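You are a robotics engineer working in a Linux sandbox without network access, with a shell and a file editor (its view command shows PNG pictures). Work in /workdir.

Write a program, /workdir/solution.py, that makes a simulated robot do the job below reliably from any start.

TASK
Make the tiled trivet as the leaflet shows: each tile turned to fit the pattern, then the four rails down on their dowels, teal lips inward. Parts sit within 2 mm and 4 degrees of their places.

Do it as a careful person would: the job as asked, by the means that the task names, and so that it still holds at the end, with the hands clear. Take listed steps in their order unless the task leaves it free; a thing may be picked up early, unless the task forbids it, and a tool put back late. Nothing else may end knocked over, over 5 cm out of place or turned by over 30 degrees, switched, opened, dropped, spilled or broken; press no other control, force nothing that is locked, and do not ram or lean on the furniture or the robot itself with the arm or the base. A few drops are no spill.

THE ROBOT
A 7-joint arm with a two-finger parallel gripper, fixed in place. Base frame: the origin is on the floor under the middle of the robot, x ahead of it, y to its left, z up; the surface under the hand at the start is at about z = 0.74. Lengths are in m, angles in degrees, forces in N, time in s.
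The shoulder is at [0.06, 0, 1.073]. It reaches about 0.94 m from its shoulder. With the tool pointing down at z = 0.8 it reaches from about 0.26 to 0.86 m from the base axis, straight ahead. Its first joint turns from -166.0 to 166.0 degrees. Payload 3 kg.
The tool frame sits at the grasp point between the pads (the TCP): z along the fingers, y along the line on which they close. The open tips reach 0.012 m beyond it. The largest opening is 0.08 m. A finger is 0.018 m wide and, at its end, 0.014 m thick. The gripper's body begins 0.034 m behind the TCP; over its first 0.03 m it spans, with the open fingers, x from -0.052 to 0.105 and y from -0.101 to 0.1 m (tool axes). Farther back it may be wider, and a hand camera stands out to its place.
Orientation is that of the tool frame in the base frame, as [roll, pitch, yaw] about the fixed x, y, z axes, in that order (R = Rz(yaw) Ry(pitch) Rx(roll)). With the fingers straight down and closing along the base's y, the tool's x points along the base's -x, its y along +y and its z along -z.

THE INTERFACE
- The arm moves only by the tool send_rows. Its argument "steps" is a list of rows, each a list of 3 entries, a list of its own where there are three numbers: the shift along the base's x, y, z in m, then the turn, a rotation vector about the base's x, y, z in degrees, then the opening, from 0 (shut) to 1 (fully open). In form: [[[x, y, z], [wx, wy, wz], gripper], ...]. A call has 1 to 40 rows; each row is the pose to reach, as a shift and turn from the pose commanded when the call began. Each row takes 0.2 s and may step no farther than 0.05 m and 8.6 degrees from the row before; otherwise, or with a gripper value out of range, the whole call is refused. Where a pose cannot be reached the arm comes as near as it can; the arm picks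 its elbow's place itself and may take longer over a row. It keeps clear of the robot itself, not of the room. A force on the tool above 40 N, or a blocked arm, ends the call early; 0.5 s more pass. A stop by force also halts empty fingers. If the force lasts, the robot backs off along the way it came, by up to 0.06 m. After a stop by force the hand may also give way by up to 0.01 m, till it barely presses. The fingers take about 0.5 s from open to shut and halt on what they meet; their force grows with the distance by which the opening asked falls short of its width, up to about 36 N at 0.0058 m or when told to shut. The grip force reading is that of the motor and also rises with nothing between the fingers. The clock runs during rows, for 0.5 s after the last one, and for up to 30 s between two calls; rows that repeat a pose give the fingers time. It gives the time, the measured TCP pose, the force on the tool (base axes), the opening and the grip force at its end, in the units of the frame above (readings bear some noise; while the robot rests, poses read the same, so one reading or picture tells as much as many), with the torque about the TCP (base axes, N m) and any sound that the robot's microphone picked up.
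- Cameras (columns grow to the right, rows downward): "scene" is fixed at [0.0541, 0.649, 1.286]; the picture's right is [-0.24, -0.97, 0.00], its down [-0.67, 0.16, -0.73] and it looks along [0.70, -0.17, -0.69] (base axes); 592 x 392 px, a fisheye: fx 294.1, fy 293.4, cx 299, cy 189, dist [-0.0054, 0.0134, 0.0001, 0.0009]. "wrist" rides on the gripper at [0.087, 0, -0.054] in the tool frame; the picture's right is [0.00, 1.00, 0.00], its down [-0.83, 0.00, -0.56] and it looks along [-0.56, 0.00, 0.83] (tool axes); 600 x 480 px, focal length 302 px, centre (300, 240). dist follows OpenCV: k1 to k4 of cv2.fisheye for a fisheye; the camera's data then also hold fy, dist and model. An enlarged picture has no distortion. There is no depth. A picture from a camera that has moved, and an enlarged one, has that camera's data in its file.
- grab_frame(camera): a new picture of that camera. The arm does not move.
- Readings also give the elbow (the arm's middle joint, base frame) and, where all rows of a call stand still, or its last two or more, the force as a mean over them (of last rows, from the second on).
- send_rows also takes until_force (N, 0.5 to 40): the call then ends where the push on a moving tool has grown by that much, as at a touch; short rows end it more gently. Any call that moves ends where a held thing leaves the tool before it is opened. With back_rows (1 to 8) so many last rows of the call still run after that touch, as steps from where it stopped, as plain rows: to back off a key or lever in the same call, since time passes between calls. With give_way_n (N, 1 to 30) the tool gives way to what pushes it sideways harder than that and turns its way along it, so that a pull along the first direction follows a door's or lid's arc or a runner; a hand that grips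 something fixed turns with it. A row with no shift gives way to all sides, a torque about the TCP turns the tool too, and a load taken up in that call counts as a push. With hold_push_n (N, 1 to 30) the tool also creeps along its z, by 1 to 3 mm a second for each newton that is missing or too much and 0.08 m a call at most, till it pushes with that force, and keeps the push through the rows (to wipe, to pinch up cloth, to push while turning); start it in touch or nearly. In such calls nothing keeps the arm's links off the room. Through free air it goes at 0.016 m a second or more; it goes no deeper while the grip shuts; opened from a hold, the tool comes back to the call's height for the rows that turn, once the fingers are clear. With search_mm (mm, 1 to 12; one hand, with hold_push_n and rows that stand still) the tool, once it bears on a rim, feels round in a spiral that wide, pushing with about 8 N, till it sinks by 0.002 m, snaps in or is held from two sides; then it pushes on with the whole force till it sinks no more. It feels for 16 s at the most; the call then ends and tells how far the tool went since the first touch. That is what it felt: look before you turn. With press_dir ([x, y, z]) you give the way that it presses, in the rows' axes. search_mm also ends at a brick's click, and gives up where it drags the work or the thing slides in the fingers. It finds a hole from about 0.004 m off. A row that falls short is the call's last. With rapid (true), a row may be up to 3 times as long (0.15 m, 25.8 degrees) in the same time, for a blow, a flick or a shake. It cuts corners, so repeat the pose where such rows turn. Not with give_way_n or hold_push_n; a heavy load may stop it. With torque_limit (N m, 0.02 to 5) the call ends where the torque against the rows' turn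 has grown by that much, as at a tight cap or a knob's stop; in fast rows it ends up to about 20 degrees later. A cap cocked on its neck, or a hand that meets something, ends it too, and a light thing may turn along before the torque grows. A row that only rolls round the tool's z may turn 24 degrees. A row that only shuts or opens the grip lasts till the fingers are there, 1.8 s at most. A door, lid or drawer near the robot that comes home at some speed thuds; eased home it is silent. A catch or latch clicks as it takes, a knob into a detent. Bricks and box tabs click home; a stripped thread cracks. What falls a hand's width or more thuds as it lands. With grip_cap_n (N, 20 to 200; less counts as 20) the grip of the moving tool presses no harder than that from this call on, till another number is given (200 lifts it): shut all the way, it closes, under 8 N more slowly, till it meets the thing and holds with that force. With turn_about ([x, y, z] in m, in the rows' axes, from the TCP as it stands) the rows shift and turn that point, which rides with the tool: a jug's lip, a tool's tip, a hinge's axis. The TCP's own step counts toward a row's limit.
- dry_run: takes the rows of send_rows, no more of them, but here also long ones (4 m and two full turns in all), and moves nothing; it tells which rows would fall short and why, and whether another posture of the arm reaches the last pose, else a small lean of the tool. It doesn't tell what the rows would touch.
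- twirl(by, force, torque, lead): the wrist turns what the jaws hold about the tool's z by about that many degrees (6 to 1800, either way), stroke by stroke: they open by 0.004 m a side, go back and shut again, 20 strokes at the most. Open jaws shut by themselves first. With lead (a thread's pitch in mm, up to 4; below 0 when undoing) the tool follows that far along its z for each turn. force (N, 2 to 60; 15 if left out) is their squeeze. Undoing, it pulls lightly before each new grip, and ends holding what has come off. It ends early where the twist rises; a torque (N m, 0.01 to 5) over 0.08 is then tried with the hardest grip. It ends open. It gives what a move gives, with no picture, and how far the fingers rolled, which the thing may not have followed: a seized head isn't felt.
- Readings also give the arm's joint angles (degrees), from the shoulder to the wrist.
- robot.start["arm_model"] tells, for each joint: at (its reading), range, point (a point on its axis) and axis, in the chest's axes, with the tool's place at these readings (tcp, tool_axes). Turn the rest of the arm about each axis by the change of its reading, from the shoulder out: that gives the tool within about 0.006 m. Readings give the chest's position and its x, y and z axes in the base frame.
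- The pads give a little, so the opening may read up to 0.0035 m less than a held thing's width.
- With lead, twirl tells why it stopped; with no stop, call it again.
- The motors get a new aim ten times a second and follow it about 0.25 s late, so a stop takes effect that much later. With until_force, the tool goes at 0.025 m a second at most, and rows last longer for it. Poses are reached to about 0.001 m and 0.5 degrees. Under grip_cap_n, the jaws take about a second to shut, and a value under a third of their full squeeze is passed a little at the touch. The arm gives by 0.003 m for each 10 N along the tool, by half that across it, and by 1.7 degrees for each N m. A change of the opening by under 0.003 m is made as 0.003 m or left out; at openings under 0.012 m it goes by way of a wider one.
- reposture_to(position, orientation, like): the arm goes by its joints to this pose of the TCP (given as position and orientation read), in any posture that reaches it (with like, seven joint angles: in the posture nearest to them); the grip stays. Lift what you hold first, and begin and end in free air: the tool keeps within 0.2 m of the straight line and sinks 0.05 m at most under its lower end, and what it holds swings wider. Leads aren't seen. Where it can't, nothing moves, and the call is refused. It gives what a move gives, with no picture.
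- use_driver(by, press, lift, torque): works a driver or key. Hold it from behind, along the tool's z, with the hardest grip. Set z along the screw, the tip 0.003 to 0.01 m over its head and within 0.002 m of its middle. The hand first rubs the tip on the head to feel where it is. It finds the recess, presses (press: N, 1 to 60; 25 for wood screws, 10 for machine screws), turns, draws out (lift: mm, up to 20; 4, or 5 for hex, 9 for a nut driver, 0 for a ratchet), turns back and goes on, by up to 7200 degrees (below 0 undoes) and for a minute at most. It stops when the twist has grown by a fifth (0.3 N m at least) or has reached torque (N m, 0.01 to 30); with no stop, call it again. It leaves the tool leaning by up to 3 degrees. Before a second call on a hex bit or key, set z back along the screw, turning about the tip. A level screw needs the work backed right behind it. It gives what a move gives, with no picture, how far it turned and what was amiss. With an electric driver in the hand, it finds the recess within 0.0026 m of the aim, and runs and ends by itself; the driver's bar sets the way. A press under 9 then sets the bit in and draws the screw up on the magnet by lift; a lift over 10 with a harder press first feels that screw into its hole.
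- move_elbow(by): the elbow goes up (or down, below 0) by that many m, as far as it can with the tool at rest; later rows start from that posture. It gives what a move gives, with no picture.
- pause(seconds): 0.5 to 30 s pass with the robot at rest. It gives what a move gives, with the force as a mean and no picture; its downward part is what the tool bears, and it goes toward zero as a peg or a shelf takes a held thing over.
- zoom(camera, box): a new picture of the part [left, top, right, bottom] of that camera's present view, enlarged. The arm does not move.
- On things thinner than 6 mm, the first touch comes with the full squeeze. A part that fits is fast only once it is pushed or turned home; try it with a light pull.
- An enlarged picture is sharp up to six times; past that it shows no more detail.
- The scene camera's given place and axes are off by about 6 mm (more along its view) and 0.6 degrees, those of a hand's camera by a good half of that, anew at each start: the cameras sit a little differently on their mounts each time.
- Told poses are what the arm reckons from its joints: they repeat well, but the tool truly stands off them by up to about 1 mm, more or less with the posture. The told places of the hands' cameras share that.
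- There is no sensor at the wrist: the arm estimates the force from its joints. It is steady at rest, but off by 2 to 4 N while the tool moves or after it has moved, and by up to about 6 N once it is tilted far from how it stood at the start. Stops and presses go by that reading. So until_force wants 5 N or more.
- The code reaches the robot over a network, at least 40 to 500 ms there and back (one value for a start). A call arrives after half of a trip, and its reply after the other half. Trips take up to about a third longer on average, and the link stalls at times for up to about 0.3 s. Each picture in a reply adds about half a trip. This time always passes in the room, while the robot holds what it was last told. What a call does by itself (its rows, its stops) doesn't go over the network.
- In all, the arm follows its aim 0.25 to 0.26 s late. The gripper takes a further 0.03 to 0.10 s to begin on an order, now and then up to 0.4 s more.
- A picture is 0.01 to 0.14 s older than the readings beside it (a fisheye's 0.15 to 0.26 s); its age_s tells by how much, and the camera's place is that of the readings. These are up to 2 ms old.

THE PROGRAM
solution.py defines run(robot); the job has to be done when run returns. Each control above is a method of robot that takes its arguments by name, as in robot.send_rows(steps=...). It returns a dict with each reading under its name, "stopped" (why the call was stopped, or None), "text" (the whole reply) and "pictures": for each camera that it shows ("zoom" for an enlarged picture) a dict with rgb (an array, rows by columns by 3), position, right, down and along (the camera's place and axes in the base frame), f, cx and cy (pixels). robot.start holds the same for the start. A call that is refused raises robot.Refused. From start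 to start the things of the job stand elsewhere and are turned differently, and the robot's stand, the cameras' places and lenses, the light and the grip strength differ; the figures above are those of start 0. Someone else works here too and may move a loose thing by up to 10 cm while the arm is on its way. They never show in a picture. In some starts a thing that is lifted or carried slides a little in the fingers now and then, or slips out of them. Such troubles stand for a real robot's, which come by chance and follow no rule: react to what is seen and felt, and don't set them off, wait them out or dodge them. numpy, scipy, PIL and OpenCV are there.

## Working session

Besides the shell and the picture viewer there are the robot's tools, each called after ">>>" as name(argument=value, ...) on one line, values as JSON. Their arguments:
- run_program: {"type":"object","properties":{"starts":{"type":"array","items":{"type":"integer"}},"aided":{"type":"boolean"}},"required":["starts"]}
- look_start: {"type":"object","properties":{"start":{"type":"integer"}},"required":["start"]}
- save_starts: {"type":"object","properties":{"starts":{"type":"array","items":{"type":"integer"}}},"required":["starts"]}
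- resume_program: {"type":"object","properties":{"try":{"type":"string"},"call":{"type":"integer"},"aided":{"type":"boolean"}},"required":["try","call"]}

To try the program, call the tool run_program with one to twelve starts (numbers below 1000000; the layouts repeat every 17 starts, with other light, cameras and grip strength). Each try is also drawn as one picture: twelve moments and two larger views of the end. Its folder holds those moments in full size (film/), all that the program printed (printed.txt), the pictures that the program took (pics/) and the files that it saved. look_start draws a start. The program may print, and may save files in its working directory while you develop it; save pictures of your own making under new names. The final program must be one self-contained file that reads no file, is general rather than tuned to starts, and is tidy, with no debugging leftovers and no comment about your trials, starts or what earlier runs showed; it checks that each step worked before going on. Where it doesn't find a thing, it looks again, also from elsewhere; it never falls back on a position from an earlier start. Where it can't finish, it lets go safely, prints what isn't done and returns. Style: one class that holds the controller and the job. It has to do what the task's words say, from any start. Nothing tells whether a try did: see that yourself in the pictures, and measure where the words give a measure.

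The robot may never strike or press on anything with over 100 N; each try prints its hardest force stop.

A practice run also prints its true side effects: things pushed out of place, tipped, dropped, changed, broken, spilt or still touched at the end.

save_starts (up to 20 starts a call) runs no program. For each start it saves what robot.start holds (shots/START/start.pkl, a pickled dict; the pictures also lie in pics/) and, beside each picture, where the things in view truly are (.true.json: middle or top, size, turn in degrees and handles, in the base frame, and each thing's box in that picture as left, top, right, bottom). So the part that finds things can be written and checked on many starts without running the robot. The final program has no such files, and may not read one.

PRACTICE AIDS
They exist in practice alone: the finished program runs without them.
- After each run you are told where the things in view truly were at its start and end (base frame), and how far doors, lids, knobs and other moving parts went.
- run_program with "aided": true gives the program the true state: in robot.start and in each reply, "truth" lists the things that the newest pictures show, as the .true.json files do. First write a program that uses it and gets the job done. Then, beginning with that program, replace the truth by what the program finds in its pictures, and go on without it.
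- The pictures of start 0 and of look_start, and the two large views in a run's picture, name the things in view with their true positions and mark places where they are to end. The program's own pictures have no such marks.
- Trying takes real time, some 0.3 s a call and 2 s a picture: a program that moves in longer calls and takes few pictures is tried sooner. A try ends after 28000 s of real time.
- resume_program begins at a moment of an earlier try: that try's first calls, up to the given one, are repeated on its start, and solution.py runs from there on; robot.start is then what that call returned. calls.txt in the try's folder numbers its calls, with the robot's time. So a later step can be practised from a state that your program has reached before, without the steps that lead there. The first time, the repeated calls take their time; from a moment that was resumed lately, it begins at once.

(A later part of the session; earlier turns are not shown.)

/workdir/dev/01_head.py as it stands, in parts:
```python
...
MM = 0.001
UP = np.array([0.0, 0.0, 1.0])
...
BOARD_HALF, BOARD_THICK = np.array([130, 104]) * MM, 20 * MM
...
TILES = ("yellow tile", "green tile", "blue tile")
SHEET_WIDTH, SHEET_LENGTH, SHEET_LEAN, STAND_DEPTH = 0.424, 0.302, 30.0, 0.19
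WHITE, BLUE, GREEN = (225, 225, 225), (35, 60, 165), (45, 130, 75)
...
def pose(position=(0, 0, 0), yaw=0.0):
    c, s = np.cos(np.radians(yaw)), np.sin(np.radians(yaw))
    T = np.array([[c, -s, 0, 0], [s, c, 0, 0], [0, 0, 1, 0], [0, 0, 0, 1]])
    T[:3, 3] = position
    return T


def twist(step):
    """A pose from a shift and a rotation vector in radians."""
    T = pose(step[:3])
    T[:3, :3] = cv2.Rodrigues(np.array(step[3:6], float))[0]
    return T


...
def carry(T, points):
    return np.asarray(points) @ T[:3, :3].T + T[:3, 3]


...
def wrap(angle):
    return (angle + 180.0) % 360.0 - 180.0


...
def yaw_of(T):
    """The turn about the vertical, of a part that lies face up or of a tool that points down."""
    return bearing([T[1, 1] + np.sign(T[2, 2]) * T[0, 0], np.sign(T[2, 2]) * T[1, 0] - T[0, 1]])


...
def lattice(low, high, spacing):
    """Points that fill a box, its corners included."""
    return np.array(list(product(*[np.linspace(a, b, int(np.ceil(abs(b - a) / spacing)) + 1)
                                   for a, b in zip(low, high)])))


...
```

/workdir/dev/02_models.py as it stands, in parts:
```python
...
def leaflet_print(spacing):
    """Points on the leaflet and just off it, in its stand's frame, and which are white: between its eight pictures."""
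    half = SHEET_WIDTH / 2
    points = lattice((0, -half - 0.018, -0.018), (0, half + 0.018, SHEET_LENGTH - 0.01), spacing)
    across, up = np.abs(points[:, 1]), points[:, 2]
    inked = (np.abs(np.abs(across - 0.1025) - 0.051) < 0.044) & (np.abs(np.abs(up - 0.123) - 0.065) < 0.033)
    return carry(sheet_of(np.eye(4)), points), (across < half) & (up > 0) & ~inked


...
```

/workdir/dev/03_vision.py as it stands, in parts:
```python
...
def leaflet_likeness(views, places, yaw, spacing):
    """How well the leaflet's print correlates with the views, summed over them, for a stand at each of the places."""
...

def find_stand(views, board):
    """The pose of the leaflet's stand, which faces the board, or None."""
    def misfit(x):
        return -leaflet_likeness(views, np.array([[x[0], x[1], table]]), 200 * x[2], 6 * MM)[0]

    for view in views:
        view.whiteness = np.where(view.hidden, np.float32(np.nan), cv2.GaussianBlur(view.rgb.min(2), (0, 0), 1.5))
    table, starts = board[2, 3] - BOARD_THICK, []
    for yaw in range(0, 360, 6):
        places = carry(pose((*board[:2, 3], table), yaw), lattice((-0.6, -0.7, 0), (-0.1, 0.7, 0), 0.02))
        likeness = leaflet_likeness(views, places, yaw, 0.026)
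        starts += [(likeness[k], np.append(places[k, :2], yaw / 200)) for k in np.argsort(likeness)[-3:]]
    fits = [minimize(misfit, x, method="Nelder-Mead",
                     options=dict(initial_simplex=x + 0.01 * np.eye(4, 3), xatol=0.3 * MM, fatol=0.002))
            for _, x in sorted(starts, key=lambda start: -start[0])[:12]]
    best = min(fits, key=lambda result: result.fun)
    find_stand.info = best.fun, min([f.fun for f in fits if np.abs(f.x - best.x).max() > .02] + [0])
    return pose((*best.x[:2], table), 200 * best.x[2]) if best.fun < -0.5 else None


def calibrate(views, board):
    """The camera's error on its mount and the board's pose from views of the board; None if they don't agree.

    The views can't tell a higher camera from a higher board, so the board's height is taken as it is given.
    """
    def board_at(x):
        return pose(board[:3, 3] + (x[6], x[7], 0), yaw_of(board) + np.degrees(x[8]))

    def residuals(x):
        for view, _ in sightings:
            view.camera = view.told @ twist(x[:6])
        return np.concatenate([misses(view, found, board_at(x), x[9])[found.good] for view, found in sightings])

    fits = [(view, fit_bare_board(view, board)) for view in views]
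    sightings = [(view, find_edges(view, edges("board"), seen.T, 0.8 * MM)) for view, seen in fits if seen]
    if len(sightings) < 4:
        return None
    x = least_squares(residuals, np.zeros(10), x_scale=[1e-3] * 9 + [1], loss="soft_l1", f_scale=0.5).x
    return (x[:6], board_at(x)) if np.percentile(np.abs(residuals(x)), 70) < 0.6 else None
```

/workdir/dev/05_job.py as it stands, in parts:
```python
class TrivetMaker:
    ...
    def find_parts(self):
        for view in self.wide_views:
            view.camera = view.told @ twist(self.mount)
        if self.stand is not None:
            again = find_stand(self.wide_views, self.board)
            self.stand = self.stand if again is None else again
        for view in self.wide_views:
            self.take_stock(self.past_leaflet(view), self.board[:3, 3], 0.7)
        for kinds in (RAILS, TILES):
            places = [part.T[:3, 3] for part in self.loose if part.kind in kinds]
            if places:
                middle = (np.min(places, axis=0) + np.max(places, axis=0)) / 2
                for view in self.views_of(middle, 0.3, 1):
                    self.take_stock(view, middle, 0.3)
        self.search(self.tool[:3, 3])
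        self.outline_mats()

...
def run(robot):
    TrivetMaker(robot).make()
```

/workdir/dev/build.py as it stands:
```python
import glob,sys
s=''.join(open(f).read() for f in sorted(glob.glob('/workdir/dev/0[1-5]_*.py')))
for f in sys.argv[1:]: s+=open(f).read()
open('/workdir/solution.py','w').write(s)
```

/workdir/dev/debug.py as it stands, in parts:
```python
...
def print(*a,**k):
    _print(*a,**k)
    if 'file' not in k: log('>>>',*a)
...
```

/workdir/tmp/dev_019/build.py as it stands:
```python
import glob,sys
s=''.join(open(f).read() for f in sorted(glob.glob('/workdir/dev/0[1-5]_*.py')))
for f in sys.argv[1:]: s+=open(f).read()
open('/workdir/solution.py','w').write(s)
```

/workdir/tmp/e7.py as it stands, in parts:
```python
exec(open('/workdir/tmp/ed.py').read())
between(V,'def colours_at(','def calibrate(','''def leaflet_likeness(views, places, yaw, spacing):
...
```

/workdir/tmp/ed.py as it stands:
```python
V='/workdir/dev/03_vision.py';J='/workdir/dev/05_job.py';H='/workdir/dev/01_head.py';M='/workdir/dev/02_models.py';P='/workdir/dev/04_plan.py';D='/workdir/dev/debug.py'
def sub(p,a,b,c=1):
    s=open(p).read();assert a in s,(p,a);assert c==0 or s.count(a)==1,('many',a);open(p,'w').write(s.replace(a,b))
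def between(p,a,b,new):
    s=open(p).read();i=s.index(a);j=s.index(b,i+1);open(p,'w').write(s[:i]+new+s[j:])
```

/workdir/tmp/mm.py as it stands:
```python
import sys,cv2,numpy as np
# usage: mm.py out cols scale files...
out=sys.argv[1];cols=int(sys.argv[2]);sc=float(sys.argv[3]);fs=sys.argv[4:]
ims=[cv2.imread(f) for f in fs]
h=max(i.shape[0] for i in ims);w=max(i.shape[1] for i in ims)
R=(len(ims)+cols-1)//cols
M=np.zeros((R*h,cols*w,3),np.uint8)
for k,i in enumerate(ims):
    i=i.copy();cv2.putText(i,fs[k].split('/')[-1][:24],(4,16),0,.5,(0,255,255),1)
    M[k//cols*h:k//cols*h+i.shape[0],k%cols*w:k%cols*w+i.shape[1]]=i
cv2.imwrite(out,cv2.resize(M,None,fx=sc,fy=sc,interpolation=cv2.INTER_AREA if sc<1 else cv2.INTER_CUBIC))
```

```bash
cd /workdir && sed -n 431,860p dev/05_job.py
```

```text
                     if np.linalg.norm(part.T[:3, 3] - view.camera[:3, 3]) < 2.5 * reach]
        sightings += find_tiles(view, height, around, reach)
        sightings += find_rails(view, height, around, max(reach, 0.2), around is None)
        shown = []
        for part in sorted(filter(None, sightings), key=lambda part: part.doubt / part.score ** 3):
            if any(same_part(part, other) for other in shown + self.seated()):
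                continue
            if slope_of(part.T) < 1.5 + part.doubt / (0.8 * MM):
                part.T = levelled(part.T)
            twins = [other for other in without(self.loose, shown) if same_part(part, other)]
            known = next((twin for twin in twins if twin.kind == part.kind), part)
            if part.doubt < 2 * known.doubt or not near(part.T, known.T, 2 * MM + 2 * part.doubt, 4 + part.doubt / MM):
                vars(known).update(vars(part))
            self.loose = without(self.loose, twins) + [known]
            shown.append(known)
        return shown

    def board_models(self, view, board):
        """The edges of the board that the seated parts leave in sight; then these with the seated parts' edges."""
        filled = [seat for seat in self.seats if seat.taken is not None]
        cover = behind(view, [carry(board @ seat.taken, part_points(seat.kind) * 1.03) for seat in filled])
        bare = edges("board")[in_sight(cover, carry(board, edges("board")[:, :3]))]
        yield bare
        if filled:
            yield np.vstack([bare] + [moved_edges(edges(seat.kind)[::4], seat.taken) for seat in filled])

    def fit_board(self, view, start):
        """The board's pose if it lies about at start, else None."""
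        for windows in ((2.5, 1.5, 1, 0.7), (8, 5, 3, 2, 1, 0.7)):
            for model in self.board_models(view, start):
                seen = fit(view, model, start, (0.02, 0.02, 0.7 * MM), (0.01, 0.01, 5), windows)
                if seen.score > 0.62 and seen.support > 0.4 and seen.share * len(model) > 50 and seen.doubt < 0.7 * MM:
                    return levelled(seen.T)
        return None

    def measure_board(self, view):
        board = self.fit_board(view, self.board)
        self.board = self.board if board is None else board
        return board is not None

    def find_board(self):
        """Looks for the board around its last place."""
        for distance in (0.28, 0.42):
            for view in self.views_of(self.board[:3, 3], distance, 2):
                filled = [seat for seat in self.seats if seat.taken is not None]
                if filled:
                    tiles = find_tiles(view, self.board[2, 3] + TILE_THICK, self.board[:3, 3], 0.25)
                    guesses = [tile.T @ np.linalg.inv(seat.taken) for tile in tiles for seat in filled
                               if tile.kind == seat.kind and abs(tile.T[2, 3] - self.board[2, 3] - TILE_THICK) < 5 * MM]
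                    guesses = [pose((*T[:2, 3], self.board[2, 3]), yaw_of(T)) for T in guesses]
                    guesses = sorted(guesses, key=lambda T: abs(wrap(yaw_of(T) - yaw_of(self.board))))
                    board = next((T for T in (self.fit_board(view, T) for T in guesses) if T is not None), None)
                else:
                    seen = find_bare_board(view, self.board[2, 3])
                    board = None if seen is None else seen.T
                if board is not None:
                    self.board = board
                    self.loose = [part for part in self.loose
                                  if not any(same_part(part, other) for other in self.seated())]
                    return True
        return False

    # ------------------------------------------------------------ planning

    def strain(self, posture):
        """How hard a posture is on the arm: for being near the leaflet, the end of its reach or a joint's limit."""
        if posture is None or posture.spare < 8 or abs(posture.swivel) > 65:
            return np.inf
        room = self.arm_room(posture)
        if room < 3 * MM:
            return np.inf
        return (8 * shortfall(room, 0.03) + 4 * shortfall(LONGEST_STRETCH - posture.stretch, 0.012)
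                + 3 * shortfall(posture.spare, 20) + (posture.swivel / 35) ** 2)

    def best_posture(self, T):
        """The posture that holds the tool at T with least strain, or None."""
        best = posture_for(self.arm, T)
        if best is not None and self.strain(best) > 1:
            best = min((posture_for(self.arm, T, swing) for swing in range(-90, 91, 5)), key=self.strain)
        return best if np.isfinite(self.strain(best)) else None

    def plan_grasp(self, part, seat, limit=np.inf, releases=None):
        """The best grasp of a part, for a seat if it can go there straight away; None if none costs under limit."""
        if self.lying_over(part.kind, part.T, 0.0):
            return None
        releases = {} if releases is None else releases
        blocks, best = self.blocks(part.T, part), None
        opening = width_of(part.kind) + 2 * FINGER_ROOM
        fingers = np.vstack(finger_points(opening))
        for way, (cost, grip) in enumerate(grips(part.kind)):
            if cost >= limit:
                break
            T = part.T @ grip
            cost += abs(self.spin_to(T)) / 200
            cost += sum(5 for other in self.failed_grasps if near(other, T, 0.012, 15) or near(other, T @ turned((0, 0, 180)), 0.012, 15))
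            if cost >= limit or posture_for(self.arm, T) is None:
                continue
            finger_room, body_room = clearance(carry(T, fingers), blocks), clearance(carry(T, body_points()), blocks)
            if finger_room < 0.8 * MM or body_room < 3 * MM:
                continue
            cost += 3 * shortfall(finger_room, 2.5 * MM) + 3 * shortfall(body_room, 0.015)
            cost += 6 * (clearance(carry(T, fingers), self.mats) < 0.5 * MM)
            posture = self.best_posture(T) if cost < limit else None
            cost += self.strain(posture)
            if cost < limit and part.kind == seat.kind:
                if way not in releases:
                    releases[way] = self.plan_release(grip, seat, part)
                cost += releases[way].cost if releases[way] else 10
            if cost < limit:
                limit = cost
                best = SimpleNamespace(cost=cost, part=part, grip=grip, T=T, opening=opening, posture=posture)
        return best

    def plan_release(self, grip, seat, part=None):
        """Where to let go of a part over its seat, the hand leaning a little if the seat is far; None if nowhere."""
        target = self.board @ seat.place
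        blocks, best = self.blocks(target, part), None
        fingers = np.vstack(finger_points(width_of(seat.kind) + 2 * FINGER_ROOM))
        foot = pose(part_box(seat.kind)[0][2] * UP, 90 * round(yaw_of(grip) / 90))
        for lean in (0, 2, -2, 4, -4, 6, -6):
            if best and best.cost <= abs(lean) / 2 + 1:
                break
            T = target @ foot @ turned((lean, 0, 0)) @ np.linalg.inv(foot) @ grip
            close = [body for body in blocks if clearance(carry(T, fingers), [body]) < 2 * MM]
            drop = next((drop for drop in np.arange(LEAST_DROP, GREATEST_DROP + 0.1 * MM, 0.5 * MM)
                         if clearance(carry(raised(T, drop), fingers), close) > 0.7 * MM), None)
            if drop is None or clearance(carry(raised(T, drop), body_points()), blocks) < 4 * MM:
                continue
            posture = self.best_posture(raised(T, drop))
            cost = self.strain(posture) + abs(lean) / 2 + (drop / (4 * MM)) ** 2
            if cost < (best.cost if best else np.inf):
                best = SimpleNamespace(cost=cost, T=raised(T, drop), drop=drop, posture=posture)
        return best

    def best_grasp(self, parts, seat):
        best, releases = None, {}
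        for part in sorted(parts, key=lambda part: gap(part.T, self.board)):
            best = self.plan_grasp(part, seat, best.cost if best else np.inf, releases) or best
            if best and self.lies_on_board(best.part):
                break
        return best

    def lies_on_board(self, part):
        return (np.abs(carry(np.linalg.inv(self.board), part.T[:3, 3])[:2]) < BOARD_HALF + 0.015).all()

    def wanted(self, seat):
        """The parts that lie in a seat's way, else those that are meant for it."""
        parts = self.lying_in(seat) or [part for part in self.loose if part.kind == seat.kind]
        if not parts:
            raise RuntimeError("none is to be seen")
        return parts

    def choose(self, seat):
        """The grasp to make next, of a wanted part or of what hems it in; None if there is none."""
        plan = self.best_grasp(self.wanted(seat), seat)
        if plan is None:
            place = self.wanted(seat)[0].T[:3, 3]
            for view in self.views_of(place, 0.2, 2):
                self.take_stock(view, place, 0.15)
            parts = self.wanted(seat)
            bodies = [block(part.T, *part_box(part.kind)) for part in parts]
            neighbours = [part for part in without(self.loose, parts) if clearance(solid(part), bodies) < 0.03]
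            plan = self.best_grasp(parts, seat) or self.best_grasp(neighbours, seat)
        return plan

    # ------------------------------------------------------------ handling

    def find_again(self, part):
        """Measures a loose part from close by; False, and it is forgotten, if it isn't there."""
        for view in islice(self.glances(), 3):
            if any(other is part for other in self.take_stock(view, part.T[:3, 3], 0.1, part.T[2, 3])):
                return True
        self.loose = without(self.loose, [part])
        return False

    def take(self, plan, seat):
        """Looks at a part once more from just above it, and picks it up."""
        part = plan.part
        for attempt in range(4):
            self.opening = plan.opening
            self.go(raised(plan.T, HOVER), plan.posture)
            if attempt:
                self.take_stock(self.look(), part.T[:3, 3], 0.1, part.T[2, 3])
            elif not self.find_again(part):
                raise RuntimeError(f"a {part.kind} is no longer where it was")
            plan = self.plan_grasp(part, seat)
            if plan is None:
                raise RuntimeError(f"a {part.kind} lies too awkwardly to be gripped")
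            if near(self.tool, raised(plan.T, HOVER), 0.03, 12):
                break
        else:
            raise RuntimeError(f"a {part.kind} doesn't lie still")
        above = pose(part.T[:3, 2] * 0.012) @ plan.T
        self.require(self.follow(glide(self.tool, raised(above, 0.008), 0.02) + [above]))
        self.settle(above, 1.2 * MM)
        self.failed_grasps.append(plan.T)
        if self.feel_down(plan.T) > 1.5 * MM:
            raise RuntimeError(f"a finger met something beside a {part.kind}")
        self.settle(plan.T, 0.8 * MM)
        self.set_fingers(0.0)
        if abs(self.reading["grip_width"] + MM - width_of(part.kind)) > 2.5 * MM:
            self.set_fingers(plan.opening + 2 * FINGER_ROOM)
            raise RuntimeError(f"the fingers didn't close squarely on a {part.kind}")
        self.failed_grasps.pop()
        self.held = SimpleNamespace(kind=part.kind, grip=np.linalg.inv(part.T) @ self.tool)
        self.loose = without(self.loose, [part])
        if part.kind in TILES and self.lies_on_mat(part):
            self.vacated.append(np.append(part.T[:2, 3], self.table + MAT_THICK))

    def measure_grip(self, view):
        """Finds how the held part sits in the fingers; False if the view doesn't show it."""
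        part = fit_part(view, self.held.kind, self.tool @ np.linalg.inv(self.held.grip))
        if part is not None:
            self.held.grip = np.linalg.inv(part.T) @ self.tool
        return part is not None

    def past_load(self, view):
        return behind(view, [carry(self.tool @ np.linalg.inv(self.held.grip), part_points(self.held.kind) * 1.04)])

    def put(self, seat):
        """Lines the held part up over its seat by sight, lowers it and lets go."""
        lip = self.board[:3, :3] @ seat.place[:3, 1]
        clear = RAIL_THICK + 2 * MM if seat.kind in RAILS else DOWEL_HEIGHT + MM
        plan = self.plan_release(self.held.grip, seat)
        self.go(self.lifted(plan.T), plan.posture)
        for attempt in range(5):
            gripped = placed = False
            for view in self.glances():
                gripped = self.measure_grip(view) or gripped
                view = self.past_load(view)
                placed = self.measure_board(view) or placed
                if gripped and placed:
                    break
            if not gripped or not (placed or self.find_board()):
                raise RuntimeError("the part in the fingers or the board can't be made out")
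            if attempt == 0:
                self.take_stock(view, carry(self.board, seat.place[:3, 3]), 0.1, self.board[2, 3] + TILE_THICK)
            plan = self.plan_release(self.held.grip, seat)
            if plan is None or self.lying_in(seat):
                return
            over = raised(plan.T, clear - plan.drop)
            if near(self.tool, over, 1.5 * MM, 1.0):
                break
            if not near(self.tool, over, 0.02, 5):
                self.go(self.lifted(over), plan.posture)
            self.settle(over, 0.6 * MM)
        else:
            raise RuntimeError("the part doesn't come into line")
        if seat.kind in RAILS:
            aside = pose(-0.6 * MM * lip)  # past the ends of the other rails, until the dowels guide it
            self.settle(aside @ over)
            self.feel_down(aside @ raised(plan.T, max(DOWEL_HEIGHT - 2 * MM - plan.drop, 0)))
        else:
            self.settle(raised(plan.T, max(RIB_HEIGHT + 2 * MM - plan.drop, 0)))
        left = self.feel_down(plan.T) if self.tool[2, 3] > plan.T[2, 3] + 0.5 * MM else 0.0
        self.require(True)
        if left + plan.drop > (DOWEL_HEIGHT - 4 * MM if seat.kind in RAILS else GREATEST_DROP + MM):
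            raise RuntimeError("the part met something on the way down")
        self.release()
        self.require(self.follow(glide(self.tool, raised(plan.T, HOVER), 0.02)))
        if seat.kind in RAILS:
            self.press(seat)
        self.check_seat(seat)

    def fingertip_pose(self, point):
        """The handiest pose in which the shut fingers touch a point from above."""
        options = []
        for yaw, tilt in product((yaw_of(self.tool), *range(0, 360, 30)), (0, 10, -10, 20)):
            T = hand(np.zeros(3), yaw, tilt)
            T = moved_to(T, point - carry(T, (-np.sign(tilt) * FINGER_HALF, 0, TIP)))
            if clearance(carry(T, body_points()), self.blocks(T)) > 0.01:
                cost = self.strain(posture_for(self.arm, T)) + abs(tilt) / 10 + abs(self.spin_to(T)) / 90
                options.append((cost, T))
        cost, T = min(options, key=lambda option: option[0], default=(np.inf, None))
        if np.isinf(cost):
            raise RuntimeError("a part is out of the fingertips' reach")
        return T

    def touch(self, T, force):
        """Comes down with shut fingers on what should lie at the fingertips of pose T."""
        self.opening = 0.0
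        self.go(raised(T, 0.012), self.best_posture(T))
        self.feel_down(raised(T, -7 * MM), force)

    def back_off(self):
        self.require(self.follow(glide(self.tool, raised(self.tool, HOVER), 0.02)))
        self.set_fingers(FULL_OPENING / 2)

    def press(self, seat):
        """Pushes a rail home."""
        self.touch(self.fingertip_pose(carry(self.board, seat.place[:3, 3])), PRESS_FORCE)
        self.back_off()

    def nudge(self, part, seat):
        """Slides a tile that rests on a rib or a neighbour into its pocket, under the fingertips."""
        target = self.board @ seat.place
        end = self.fingertip_pose(target[:3, 3])
        self.touch(part.T @ np.linalg.inv(target) @ end, TOUCH_FORCE)
        beyond = pose(unit((target - part.T)[:3, 3] * [1, 1, 0]) * MM)
        self.follow(glide(self.tool, beyond @ end, MM), hold_push_n=TOUCH_FORCE)
        self.back_off()

    def drag(self, part):
        """Draws a part that can't be gripped out into the open, under the fingertips."""
        def openness(shift):
            rooms = [min(clearance(solid(part) + share * shift, walls), 0.04) for share in (0.25, 0.5, 1)]
            return sum(rooms) - 0.3 * max(np.linalg.norm((part.T[:3, 3] + shift - self.arm.shoulder)[:2]), 0.7)

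        foot = solid(part)[:, 2].min() + 3 * MM
        walls = [body for body in self.blocks(part.T, part) + self.mats if carry(body.T, body.high)[2] > foot]
        shift = max((np.append(polar(0.04, angle), 0) for angle in range(0, 360, 20)), key=openness)
        self.touch(self.fingertip_pose(part.T[:3, 3]), TOUCH_FORCE)
        self.follow(glide(self.tool, pose(shift) @ self.tool, 2 * MM), hold_push_n=TOUCH_FORCE)
        self.back_off()
        self.loose = without(self.loose, [part])
        self.search(self.tool[:3, 3])

    def sits_well(self, seat, T):
        off = np.linalg.inv(self.board @ seat.place) @ T
        return max(np.linalg.norm(off[:2, 3]), abs(off[2, 3])) < 1.8 * MM and max(slope_of(off), abs(yaw_of(off))) < 2.2

    def nearly_in(self, seat, part):
        return part.kind == seat.kind and near(part.T, self.board @ seat.place, 0.012, 20)

    def look_at_seat(self, seat):
        """The part that lies in or on a seat and the view that shows it."""
        for view in self.glances():
            if self.measure_board(behind(view, [carry(self.board @ seat.place, part_points(seat.kind) * 1.1)])):
                part = fit_part(view, seat.kind, self.board @ seat.place)
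                if part is not None:
                    return part, view
        self.find_board()
        raise RuntimeError("it is not to be seen in its place")

    def check_seat(self, seat):
        """Takes a seat for filled if its part is seen to sit well, after a nudge or two if need be."""
        part, view = self.look_at_seat(seat)
        for _ in range(3):
            if self.sits_well(seat, part.T) or seat.kind in RAILS or not self.nearly_in(seat, part):
                break
            self.nudge(part, seat)
            part, view = self.look_at_seat(seat)
        if not self.sits_well(seat, part.T):
            self.loose.append(part)
            raise RuntimeError("it didn't settle into its place")
        flat = fit(view, edges(seat.kind), self.board @ seat.place, (3 * MM, 3 * MM, 0.1 * MM), (0.01, 0.01, 3),
                   (2.5, 1, 0.7))
        seat.taken = np.linalg.inv(self.board) @ flat.T
        print(f"{seat.kind}: in place")

    def review(self):
        """Looks over the seated parts once more; False if any has left its seat."""
        doubtful = [seat for seat in self.seats if seat.taken is not None]
        self.opening = 0.0
        for view in self.views_of(self.board[:3, 3], 0.24, 4, (30, 15)):
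            if self.measure_board(view) or self.find_board():
                parts = [fit_part(view, seat.kind, self.board @ seat.taken) for seat in doubtful]
                doubtful = [seat for seat, part in zip(doubtful, parts)
                            if part is None or not near(part.T, self.board @ seat.place, 4 * MM, 5)]
            if not doubtful:
                return True
        for seat in doubtful:
            seat.taken = None
        self.search(self.board[:3, 3])
        return False

    def is_bare_table(self, points):
        """Whether the wide views show nothing but the table's wood at these points."""
        def tints(view, places):
            columns, rows = project(view, places[in_sight(view, places)]).astype(int).T
            return view.rgb[rows, columns] / (view.rgb[rows, columns].sum(1, keepdims=True) + 1)

        ring = carry(self.board, [(*polar(0.19, angle), -BOARD_THICK) for angle in range(0, 360, 5)])
        wood = np.median(np.vstack([tints(view, ring) for view in self.wide_views]), axis=0)
        seen = [tints(view, points) for view in self.wide_views]
        return any(len(found) == len(points) and np.abs(found - wood).max() < 0.04 for found in seen)

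    def free_spot(self):
        """The tool pose that lays the held part flat where it is easy to grip."""
        kind, grip = self.held.kind, self.held.grip
        yaw = yaw_of(self.tool @ np.linalg.inv(grip))
        spots = [np.array([*(self.arm.shoulder[:2] + polar(radius, azimuth)), self.table])
                 for radius in np.arange(0.4, 0.75, 0.035) for azimuth in range(-90, 120, 4)]
        options = []
        for spot, turn in product(spots + (self.vacated if kind in TILES else []), (0, 90, -90, 180)):
            T = pose(spot - part_box(kind)[0][2] * UP, yaw + turn)
            options.append((gap(T, self.tool) / 0.15 + abs(self.spin_to(T @ grip)) / 60, T, spot[2] > self.table + MM))
        low, high = part_box(kind)
        apron = lattice((*low[:2] - 0.025, low[2]), (*high[:2] + 0.025, low[2]), 0.02)
        for _, T, on_mat in sorted(options, key=lambda option: option[0]):
            if np.linalg.norm(T[:2, 3] - self.arm.shoulder[:2]) > 0.75 or not self.comfortable(T @ grip):
                continue
            blocks = self.blocks(T)
            if (clearance(carry(raised(T, 3 * MM), apron), blocks + ([] if on_mat else self.mats)) > MM
                    and clearance(carry(T, apron), self.leaflet_blocks()) > 0.05
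                    and clearance(carry(T @ grip, body_points()), blocks) > 4 * MM
                    and (on_mat or self.is_bare_table(carry(T, apron)))):
                return T @ grip
        raise RuntimeError(f"there is no room to lay a {kind} down")

    def set_aside(self):
        """Lays the held part down in the open, to be gripped anew."""
        for _ in range(3):
            T = self.free_spot()
            if near(self.tool, self.lifted(T), 0.01, 10):
                break
            self.go(self.lifted(T))
            view = self.look()
            self.measure_grip(view)
            self.take_stock(self.past_load(view), T[:3, 3], 0.1)
        self.require(self.follow(glide(self.tool, raised(T, 0.014), 0.02)))
        self.feel_down(raised(T, 0.5 * MM))
        self.require(True)
        part = SimpleNamespace(kind=self.held.kind, T=self.tool @ np.linalg.inv(self.held.grip), doubt=2 * MM)
        self.release()
        self.loose.append(part)
        self.require(self.follow(glide(self.tool, raised(T, HOVER), 0.02)))


def run(robot):
    TrivetMaker(robot).make()
```

```bash
cd /workdir && cat > tmp/e1.py <<'EOF'
exec(open('/workdir/tmp/ed.py').read())
between(V,'def find_stand(views, board):','def calibrate(views, board):','''def fit_stand(views, start):
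    """The pose of the leaflet's stand that suits the views best near a start, and how well it does."""
    def stand_at(x):
        return start @ pose((x[0], x[1], 0), 200 * x[2])

    def misfit(x):
        return -leaflet_likeness(views, stand_at(x)[None, :3, 3], yaw_of(stand_at(x)), 6 * MM)[0]

    best = minimize(misfit, np.zeros(3), method="Nelder-Mead",
                    options=dict(initial_simplex=0.01 * np.eye(4, 3), xatol=0.3 * MM, fatol=0.002))
    return SimpleNamespace(T=stand_at(best.x), score=-best.fun)


def find_stand(views, board):
    """The pose of the leaflet's stand, which faces the board, or None."""
    for view in views:
        view.whiteness = np.where(view.hidden, np.float32(np.nan), cv2.GaussianBlur(view.rgb.min(2), (0, 0), 1.5))
    starts = []
    for yaw in range(0, 360, 6):
        foot = pose(board[:3, 3] - BOARD_THICK * UP, yaw)
        places = carry(foot, lattice((-0.6, -0.7, 0), (-0.1, 0.7, 0), 0.02))
        likeness = leaflet_likeness(views, places, yaw, 0.026)
        starts += [(likeness[k], pose(places[k], yaw)) for k in np.argsort(likeness)[-3:]]
    fits = [fit_stand(views, T) for _, T in sorted(starts, key=lambda start: -start[0])[:12]]
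    best = max(fits, key=lambda seen: seen.score)
    return best.T if best.score > 0.7 else None


''')
sub(J,'''            again = find_stand(self.wide_views, self.board)
            self.stand = self.stand if again is None else again
''','''            self.stand = fit_stand(self.wide_views, pose((*self.stand[:2, 3], self.table), yaw_of(self.stand))).T
''')
EOF
python tmp/e1.py
cat > tmp/d8.py <<'EOF'
exec(open('/workdir/dev/lib.py').read())
from multiprocessing import Pool
cv2.setNumThreads(1)
W=pickle.load(open('/workdir/tmp/wide.pkl','rb'))
W['016_start2']['stand']=W['015_start2']['stand'];del W['015_start2']
def job(run):
    d=W[run];s=run[4:]
    views=[SimpleNamespace(**vars(v)) for v in d['views']]
    for v in views: v.camera=v.told
    t=time.process_time()
    T=find_stand(views,d['board']);t=time.process_time()-t
    def f(T): return 'NONE' if T is None else '%4.0f %4.0f %5.1f'%(*(np.linalg.inv(d['stand'])@T)[:2,3]*1e3,wrap(yaw_of(T)-yaw_of(d['stand'])))
    s+=' | '+f(T)+' t%.0f'%t
    for v in views: v.camera=v.told@twist(d['mount'])
    r=fit_stand(views,T);s+=' | '+f(r.T)+' %.2f'%r.score
    # leaflet hidden
    per=[leaflet_likeness([v],r.T[None,:3,3],yaw_of(r.T),6*MM)[0] for v in views]
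    s+=' per '+str(np.round(per,2))
    keep=[v for v,p in zip(views,per) if abs(p)<.1]
    if keep: s+=' without: '+f(find_stand(keep,d['board']))
    return s
with Pool(2) as P:
    for s in P.map(job,list(W)): print(s)
EOF
time python tmp/d8.py
```

```text
start13 |    1    0   0.1 t14 |    0    1   0.1 1.55 per [0.72 0.64 0.2 ]
start0 |    2    1  -0.5 t9 |    1   -3  -0.5 1.31 per [0.   0.69 0.62] without: NONE
start1 |   -2    1  -0.3 t10 |    1    2   0.1 1.30 per [0.   0.56 0.74] without: NONE
start2 |   -0    1   0.3 t14 |   -0    5   0.3 1.31 per [0.   0.57 0.74] without: NONE
start35 |    3    0  -0.1 t9 |    2    1  -0.1 1.33 per [0.   0.58 0.75] without: NONE
start36 |    1   -0   0.3 t12 |   -1    2   0.4 1.31 per [0.   0.57 0.74] without: NONE
start38 |   -0   -3  -0.5 t14 |    2   -2  -0.5 1.36 per [0.68 0.68 0.  ] without: NONE
start43 |   -6   -6  -0.9 t14 |   -0   -1  -0.5 1.28 per [0.59 0.7  0.  ] without: NONE
start30 |    4    3   0.6 t16 |    1    1   0.3 1.57 per [0.74 0.64 0.19]
start53 |    2    3   0.2 t17 |    1   -0  -0.1 1.30 per [0.74 0.55 0.  ] without: NONE
start55 |   -1   -4  -0.7 t14 |    2   -1  -0.2 1.36 per [0.67 0.69 0.  ] without: NONE
start56 |   -0    1  -0.2 t14 |    2    1   0.1 1.46 per [0.1  0.61 0.75]
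start60 |    1    5  -0.1 t14 |    2   -1  -0.3 1.30 per [0.6  0.71 0.  ] without: NONE
start63 |   -1    0  -0.5 t14 |    1    2  -0.2 1.26 per [0.   0.53 0.73] without: NONE
start65 |    3   -0  -0.5 t14 |    0   -1  -0.4 1.26 per [0.58 0.68 0.  ] without: NONE
start51 |    2   -4   0.1 t13 |    0   -1  -0.0 1.35 per [0.64 0.71 0.  ] without: NONE
start54 |   -1    5   0.5 t15 |    1    1   0.3 1.49 per [0.18 0.61 0.69]
start57 |    1   -2   0.0 t15 |    0    0   0.0 1.28 per [0.   0.56 0.73] without: NONE
start58 |   -2   -4   0.2 t15 |   -2    0   0.0 1.28 per [0.73 0.55 0.  ] without: NONE
start59 |    1   -2  -0.3 t14 |    1   -3  -0.4 1.43 per [0.73 0.6  0.1 ]
start61 |    2  104   0.6 t11 |    3  102   0.8 1.04 per [0.53 0.5  0.  ] without: NONE
real	3m20.259s
user	4m44.451s
sys	1m5.220s
```

```bash
cd /workdir && cat > tmp/e1.py <<'EOF'
exec(open('/workdir/tmp/ed.py').read())
sub(V,'''    fits = [fit_stand(views, T) for _, T in sorted(starts, key=lambda start: -start[0])[:12]]
    best = max(fits, key=lambda seen: seen.score)
    return best.T if best.score > 0.7 else None
''','''    best = best_fit(T for _, T in sorted(starts, key=lambda start: -start[0])[:10])
    best = best_fit(best.T @ pose((0, columns * SHEET_COLUMN, 0)) for columns in range(-2, 3))
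    return best.T if best.score > 0.7 else None
''')
sub(V,'''    """The pose of the leaflet's stand, which faces the board, or None."""
''','''    """The pose of the leaflet's stand, which faces the board, or None."""
    def best_fit(poses):
        return max((fit_stand(views, T) for T in poses), key=lambda seen: seen.score)

''')
sub(H,'SHEET_WIDTH, SHEET_LENGTH, SHEET_LEAN, STAND_DEPTH = 0.424, 0.302, 30.0, 0.19','SHEET_WIDTH, SHEET_LENGTH, SHEET_COLUMN, SHEET_LEAN, STAND_DEPTH = 0.424, 0.302, 0.1025, 30.0, 0.19')
sub(M,'np.abs(across - 0.1025)','np.abs(across - SHEET_COLUMN)')
EOF
python tmp/e1.py
cat > tmp/d8.py <<'EOF'
exec(open('/workdir/dev/lib.py').read())
from multiprocessing import Pool
cv2.setNumThreads(1)
W=pickle.load(open('/workdir/tmp/wide.pkl','rb'))
W['016_start2']['stand']=W['015_start2']['stand'];del W['015_start2']
def job(run):
    rng=np.random.default_rng(int(run.split('start')[1])+5)
    d=W[run];s=run[4:]
    for k in range(2):
        views=[SimpleNamespace(**vars(v)) for v in d['views']]
        g,gam,cast,sat=(1,1,1,1) if k==0 else (rng.uniform(.65,1.35),rng.uniform(.8,1.2),1+rng.uniform(-.07,.07,3),rng.uniform(.75,1.2))
        for v in views:
            x=255*(v.rgb/255)**gam*g*cast;x=x.mean(2,keepdims=True)+(x-x.mean(2,keepdims=True))*sat;v.rgb=x.clip(0,255).astype(np.float32)
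            v.camera=v.told@twist(k*np.concatenate([rng.normal(0,.003,3),rng.normal(0,.005,3)]))
        t=time.process_time()
        T=find_stand(views,d['board']);t=time.process_time()-t
        def f(T): return 'NONE' if T is None else '%4.0f %4.0f %5.1f'%(*(np.linalg.inv(d['stand'])@T)[:2,3]*1e3,wrap(yaw_of(T)-yaw_of(d['stand'])))
        s+=' | '+f(T)+' t%.0f'%t
        for v in views: v.camera=v.told@twist(d['mount'])
        r=fit_stand(views,T);s+=' > '+f(r.T)+' %.2f'%r.score
    return s
with Pool(2) as P:
    for s in P.map(job,list(W)): print(s)
EOF
time python tmp/d8.py
```

```text
start13 |    1    0   0.1 t13 >    0    1   0.1 1.55 |   -2   -0   0.1 t15 >    0    1   0.1 1.54
start0 |    2    1  -0.5 t13 >    1   -3  -0.6 1.31 |   -2   -2  -0.4 t13 >    1   -3  -0.5 1.27
start1 |   -2    1  -0.3 t15 >    1    2   0.1 1.30 |   -4    1  -1.0 t15 >    1    2   0.2 1.30
start2 |   -0    1   0.3 t15 >   -0    5   0.3 1.31 |    2   -0   0.5 t15 >   -0    5   0.4 1.31
start35 |    3    0  -0.1 t14 >    2    1  -0.1 1.33 |    4   -3  -0.5 t14 >    1    1  -0.1 1.32
start36 |    1   -0   0.3 t14 >   -1    2   0.4 1.31 |    2    1   0.5 t15 >   -1    1   0.4 1.29
start38 |   -0   -3  -0.5 t13 >    2   -2  -0.5 1.36 |   -2   -4  -0.2 t12 >    1   -2  -0.5 1.37
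start43 |   -6   -6  -0.9 t10 >   -0   -1  -0.5 1.28 |   -5   -2  -0.4 t9 >   -0   -1  -0.5 1.27
start30 |    4    3   0.6 t15 >    1    1   0.3 1.57 |    2    1  -0.2 t13 >    1    1   0.2 1.56
start53 |    2    3   0.2 t14 >    1   -0  -0.1 1.30 |    7    3   1.9 t12 >    1   -0  -0.1 1.27
start55 |   -1   -4  -0.6 t8 >    2   -1  -0.2 1.36 |   -0   -7  -0.6 t12 >    2   -1  -0.2 1.36
start56 |   -0    1  -0.2 t16 >    2    1   0.1 1.46 |   -1    4   0.2 t15 >    2    1   0.1 1.48
start60 |    1    5  -0.1 t14 >    2   -1  -0.3 1.30 |    7   -1  -0.2 t14 >    2   -1  -0.3 1.28
start63 |   -1    0  -0.5 t17 >    1    2  -0.2 1.26 |   -4    0  -1.1 t15 >    1    2  -0.1 1.26
start65 |    3   -1  -0.5 t14 >    0   -0  -0.4 1.26 |    4    2  -0.9 t15 >    0   -0  -0.4 1.20
start51 |    2   -4   0.1 t14 >    0   -1  -0.0 1.35 |    4    1   0.3 t16 >    0   -1  -0.0 1.35
start54 |   -1    5   0.5 t16 >    1    1   0.3 1.49 |   -3    6   1.2 t16 >    1    1   0.3 1.43
start57 |    1   -2   0.0 t16 >    0    0   0.0 1.28 |    3    0   0.5 t17 >    0    0   0.0 1.28
start58 |   -2   -4   0.2 t16 >   -2    0   0.0 1.28 |   -2   -2   0.1 t16 >   -2    0   0.1 1.28
start59 |    1   -2  -0.3 t18 >    1   -3  -0.4 1.43 |    3    4   1.5 t16 >    1   -2  -0.4 1.42
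start61 |    3    5   0.3 t12 >    4    1   0.4 1.25 |    0    5  -0.1 t12 >    4    1   0.4 1.24
real	5m46.165s
user	8m22.431s
sys	1m42.124s
```

```bash
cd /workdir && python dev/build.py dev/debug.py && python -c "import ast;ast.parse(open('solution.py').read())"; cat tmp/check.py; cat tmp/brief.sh
```

```text
# usage: python tmp/check.py RUNPREFIX : one line per try from the log
import sys,glob,re
for d in sorted(glob.glob('/workdir/runs/%s_start*'%sys.argv[1])):
    L=open(d+'/log.txt').read().split('\n')
    msgs=[l[4:] for l in L if l.startswith('>>>') and 'in place' not in l or 'Stopped' in l]
    rooms=[list(map(int,re.findall(r'-?\d+',l))) for l in L if 'ROOM' in l] or [[99,99]]
    rel=[list(map(float,re.findall(r'-?[\d.]+',l))) for l in L if l.startswith('release at')]
    rel=[r for r in rel if abs(r[2])<12 and abs(r[0])<9 and abs(r[1])<9] or [[0]*6]
    print(d.split('/')[-1],'nudges',sum(l.startswith('nudge') for l in L),'joints',sum(l.startswith('go_by') for l in L),'aside',sum(l.startswith('free_spot') for l in L),'room',min(r[0] for r in rooms),min(r[1] for r in rooms),'maxoff %.1f'%max(max(abs(r[0]),abs(r[1])) for r in rel),'TB' if any('Traceback' in l for l in L) else '',list(dict.fromkeys(msgs)))
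#!/bin/bash
# brief log: tmp/brief.sh run
grep -v "^   #\|take_stock\|^find_parts" runs/$1/log.txt | sed "s/ cpu [0-9.]*$//" | cut -c1-${2:-170}
```

>>> run_program(starts=[58,61,52,62])

```text
start 58: the program ran to its end; ended at 659 s after 334 calls; force stops 0; side effects: none; picture: runs/023_start58/film.png
truly, at the start (base frame, m): blue tile middle [0.493, -0.383, 0.754], turned 2.0 degrees; green tile middle [0.649, -0.305, 0.754], turned 0.0 degrees; green tile middle [0.649, -0.227, 0.754], turned 177.0 degrees; blue tile middle [0.577, -0.205, 0.754], turned 85.0 degrees; green tile middle [0.763, -0.43, 0.752], turned -134.0 degrees; yellow tile middle [0.571, -0.383, 0.754], turned -2.0 degrees; yellow tile middle [0.649, -0.383, 0.754], turned 88.0 degrees; green tile middle [0.727, -0.305, 0.754], turned -2.0 degrees; blue tile middle [0.571, -0.305, 0.754], turned 93.0 degrees; green tile middle [0.493, -0.211, 0.754], turned 58.0 degrees; green tile middle [0.727, -0.227, 0.754], turned -177.0 degrees; blue tile middle [0.48, -0.319, 0.754], turned -95.0 degrees; long rail middle [0.644, 0.194, 0.756], turned -173.0 degrees; long rail middle [0.63, 0.314, 0.756], turned -173.0 degrees; short rail middle [0.637, 0.254, 0.756], turned -173.0 degrees; short rail middle [0.624, 0.373, 0.756], turned -173.0 degrees
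truly, at the end (base frame, m): blue tile middle [0.752, 0.058, 0.765], turned -180.0 degrees; green tile middle [0.7, 0.057, 0.765], turned -180.0 degrees; green tile middle [0.648, -0.046, 0.765], turned -90.0 degrees; blue tile middle [0.648, 0.058, 0.765], turned -90.0 degrees; green tile middle [0.752, 0.005, 0.765], turned 90.0 degrees; yellow tile middle [0.7, 0.006, 0.765], turned 179.0 degrees; yellow tile middle [0.7, -0.046, 0.765], turned 0.0 degrees; green tile middle [0.648, 0.006, 0.765], turned -90.0 degrees; blue tile middle [0.648, -0.098, 0.765], turned 0.0 degrees; green tile middle [0.752, -0.046, 0.765], turned 90.0 degrees; green tile middle [0.7, -0.098, 0.765], turned 0.0 degrees; blue tile middle [0.752, -0.098, 0.765], turned 90.0 degrees; long rail middle [0.788, -0.02, 0.767], turned 90.0 degrees; long rail middle [0.611, -0.021, 0.767], turned -90.0 degrees; short rail middle [0.7, 0.094, 0.767], turned -180.0 degrees; short rail middle [0.7, -0.135, 0.767], turned 0.0 degrees
yellow tile: in place
yellow tile: in place
green tile: in place
green tile: the green tile slipped out of the fingers
green tile: in place
green tile: in place
green tile: a green tile is no longer where it was
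green tile: in place
green tile: in place
green tile: in place
blue tile: in place
blue tile: in place
blue tile: in place
blue tile: in place
short rail: in place
short rail: the part met something on the way down
short rail: the part met something on the way down
short rail: in place
long rail: in place
long rail: in place
The trivet is made.

start 61: the program ran to its end; ended at 598 s after 308 calls; force stops 0; side effects: none; picture: runs/023_start61/film.png
truly, at the start (base frame, m): blue tile middle [0.627, 0.143, 0.754], turned 47.0 degrees; green tile middle [0.683, 0.308, 0.754], turned 45.0 degrees; green tile middle [0.628, 0.364, 0.754], turned -138.0 degrees; blue tile middle [0.572, 0.309, 0.754], turned -136.0 degrees; green tile middle [0.833, 0.271, 0.751], turned -25.0 degrees; yellow tile middle [0.682, 0.198, 0.754], turned 43.0 degrees; yellow tile middle [0.738, 0.253, 0.754], turned 132.0 degrees; green tile middle [0.738, 0.363, 0.754], turned 42.0 degrees; blue tile middle [0.627, 0.253, 0.754], turned 137.0 degrees; green tile middle [0.517, 0.254, 0.754], turned 133.0 degrees; green tile middle [0.666, 0.419, 0.754], turned 145.0 degrees; blue tile middle [0.572, 0.199, 0.754], turned -133.0 degrees; long rail middle [0.369, 0.704, 0.756], turned 66.0 degrees; long rail middle [0.241, 0.737, 0.756], turned -122.0 degrees; short rail middle [0.292, 0.705, 0.756], turned -122.0 degrees; short rail middle [0.19, 0.768, 0.756], turned -122.0 degrees
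truly, at the end (base frame, m): blue tile middle [0.491, 0.644, 0.765], turned -135.0 degrees; green tile middle [0.564, 0.497, 0.765], turned 45.0 degrees; green tile middle [0.454, 0.607, 0.765], turned -135.0 degrees; blue tile middle [0.527, 0.459, 0.765], turned 45.0 degrees; green tile middle [0.527, 0.606, 0.765], turned 135.0 degrees; yellow tile middle [0.527, 0.533, 0.765], turned 45.0 degrees; yellow tile middle [0.49, 0.57, 0.765], turned -135.0 degrees; green tile middle [0.491, 0.497, 0.765], turned -45.0 degrees; blue tile middle [0.417, 0.57, 0.765], turned -45.0 degrees; green tile middle [0.564, 0.57, 0.765], turned 135.0 degrees; green tile middle [0.454, 0.533, 0.765], turned -45.0 degrees; blue tile middle [0.602, 0.533, 0.765], turned 135.0 degrees; long rail middle [0.572, 0.614, 0.767], turned 135.0 degrees; long rail middle [0.446, 0.489, 0.767], turned -45.0 degrees; short rail middle [0.428, 0.633, 0.767], turned -135.0 degrees; short rail middle [0.59, 0.471, 0.767], turned 45.0 degrees
yellow tile: in place
yellow tile: in place
green tile: in place
green tile: in place
green tile: in place
green tile: in place
green tile: in place
green tile: in place
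blue tile: in place
blue tile: in place
blue tile: in place
blue tile: in place
short rail: in place
short rail: in place
long rail: in place
long rail: in place
The trivet is made.

start 52: the program ran to its end; ended at 629 s after 334 calls; force stops 0; side effects: none; picture: runs/023_start52/film.png
truly, at the start (base frame, m): blue tile middle [0.496, -0.388, 0.754], turned 2.0 degrees; green tile middle [0.652, -0.31, 0.754], turned 0.0 degrees; green tile middle [0.652, -0.232, 0.754], turned 177.0 degrees; blue tile middle [0.574, -0.232, 0.754], turned 180.0 degrees; green tile middle [0.86, -0.365, 0.745], turned 83.0 degrees; yellow tile middle [0.574, -0.388, 0.754], turned -2.0 degrees; yellow tile middle [0.704, -0.417, 0.754], turned 24.0 degrees; green tile middle [0.73, -0.31, 0.754], turned -2.0 degrees; blue tile middle [0.574, -0.31, 0.754], turned 93.0 degrees; green tile middle [0.496, -0.232, 0.754], turned 88.0 degrees; green tile middle [0.73, -0.232, 0.754], turned -177.0 degrees; blue tile middle [0.496, -0.31, 0.754], turned -178.0 degrees; long rail middle [0.634, 0.184, 0.756], turned -172.0 degrees; long rail middle [0.618, 0.303, 0.756], turned -172.0 degrees; short rail middle [0.626, 0.243, 0.756], turned -172.0 degrees; short rail middle [0.61, 0.362, 0.756], turned -172.0 degrees
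truly, at the end (base frame, m): blue tile middle [0.752, 0.058, 0.765], turned -180.0 degrees; green tile middle [0.7, 0.058, 0.765], turned 180.0 degrees; green tile middle [0.648, -0.047, 0.765], turned -90.0 degrees; blue tile middle [0.648, -0.098, 0.765], turned 0.0 degrees; green tile middle [0.752, 0.006, 0.765], turned 90.0 degrees; yellow tile middle [0.7, 0.006, 0.765], turned -180.0 degrees; yellow tile middle [0.7, -0.047, 0.765], turned 0.0 degrees; green tile middle [0.7, -0.099, 0.765], turned 0.0 degrees; blue tile middle [0.648, 0.058, 0.765], turned -90.0 degrees; green tile middle [0.752, -0.046, 0.765], turned 90.0 degrees; green tile middle [0.648, 0.006, 0.765], turned -90.0 degrees; blue tile middle [0.752, -0.098, 0.765], turned 90.0 degrees; long rail middle [0.789, -0.02, 0.767], turned 90.0 degrees; long rail middle [0.612, -0.02, 0.767], turned -90.0 degrees; short rail middle [0.7, -0.135, 0.767], turned 0.0 degrees; short rail middle [0.7, 0.094, 0.767], turned -180.0 degrees
yellow tile: in place
yellow tile: in place
green tile: in place
green tile: in place
green tile: in place
green tile: in place
green tile: in place
green tile: in place
blue tile: in place
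blue tile: in place
blue tile: in place
blue tile: in place
short rail: in place
short rail: in place
long rail: in place
long rail: it didn't settle into its place
long rail: in place
The trivet is made.

start 62: the program ran to its end; ended at 661 s after 389 calls; force stops 0; side effects: none; picture: runs/023_start62/film.png
truly, at the start (base frame, m): blue tile middle [0.493, -0.383, 0.754], turned 2.0 degrees; green tile middle [0.649, -0.305, 0.754], turned 0.0 degrees; green tile middle [0.649, -0.227, 0.754], turned 177.0 degrees; blue tile middle [0.571, -0.227, 0.754], turned 179.0 degrees; green tile middle [0.775, -0.408, 0.751], turned -153.0 degrees; yellow tile middle [0.571, -0.383, 0.754], turned -2.0 degrees; yellow tile middle [0.659, -0.399, 0.754], turned -172.0 degrees; green tile middle [0.727, -0.305, 0.754], turned -2.0 degrees; blue tile middle [0.571, -0.305, 0.754], turned 93.0 degrees; green tile middle [0.493, -0.184, 0.752], turned 12.0 degrees; green tile middle [0.745, -0.212, 0.754], turned 123.0 degrees; blue tile middle [0.493, -0.258, 0.754], turned -101.0 degrees; long rail middle [0.657, 0.178, 0.756], turned -175.0 degrees; long rail middle [0.646, 0.297, 0.756], turned -175.0 degrees; short rail middle [0.652, 0.237, 0.756], turned -175.0 degrees; short rail middle [0.6, 0.371, 0.756], turned 25.0 degrees
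truly, at the end (base frame, m): blue tile middle [0.493, -0.383, 0.754], turned 2.0 degrees; green tile middle [0.7, 0.057, 0.765], turned -180.0 degrees; green tile middle [0.648, -0.047, 0.765], turned -90.0 degrees; blue tile middle [0.571, -0.227, 0.754], turned 179.0 degrees; green tile middle [0.775, -0.408, 0.751], turned -153.0 degrees; yellow tile middle [0.7, 0.006, 0.765], turned -179.0 degrees; yellow tile middle [0.7, -0.046, 0.765], turned 1.0 degrees; green tile middle [0.7, -0.098, 0.765], turned 1.0 degrees; blue tile middle [0.571, -0.305, 0.754], turned 93.0 degrees; green tile middle [0.746, -0.212, 0.754], turned 90.0 degrees; green tile middle [0.648, 0.005, 0.765], turned -90.0 degrees; blue tile middle [0.493, -0.258, 0.754], turned -101.0 degrees; long rail middle [0.657, 0.178, 0.756], turned -175.0 degrees; long rail middle [0.646, 0.297, 0.756], turned -175.0 degrees; short rail middle [0.652, 0.237, 0.756], turned -175.0 degrees; short rail middle [0.6, 0.371, 0.756], turned 25.0 degrees
yellow tile: in place
yellow tile: in place
green tile: in place
green tile: in place
green tile: in place
green tile: in place
green tile: the part doesn't come into line
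green tile: the part doesn't come into line
green tile: the part doesn't come into line
green tile: the part doesn't come into line
green tile: the part doesn't come into line
green tile: the part doesn't come into line
green tile: the part doesn't come into line
green tile: the part doesn't come into line
green tile: the part doesn't come into line
green tile: the part doesn't come into line
Stopped: a green tile could not be put in its place. Not in place: green tile, green tile, blue tile, blue tile, blue tile, blue tile, short rail, short rail, long rail, long rail
```

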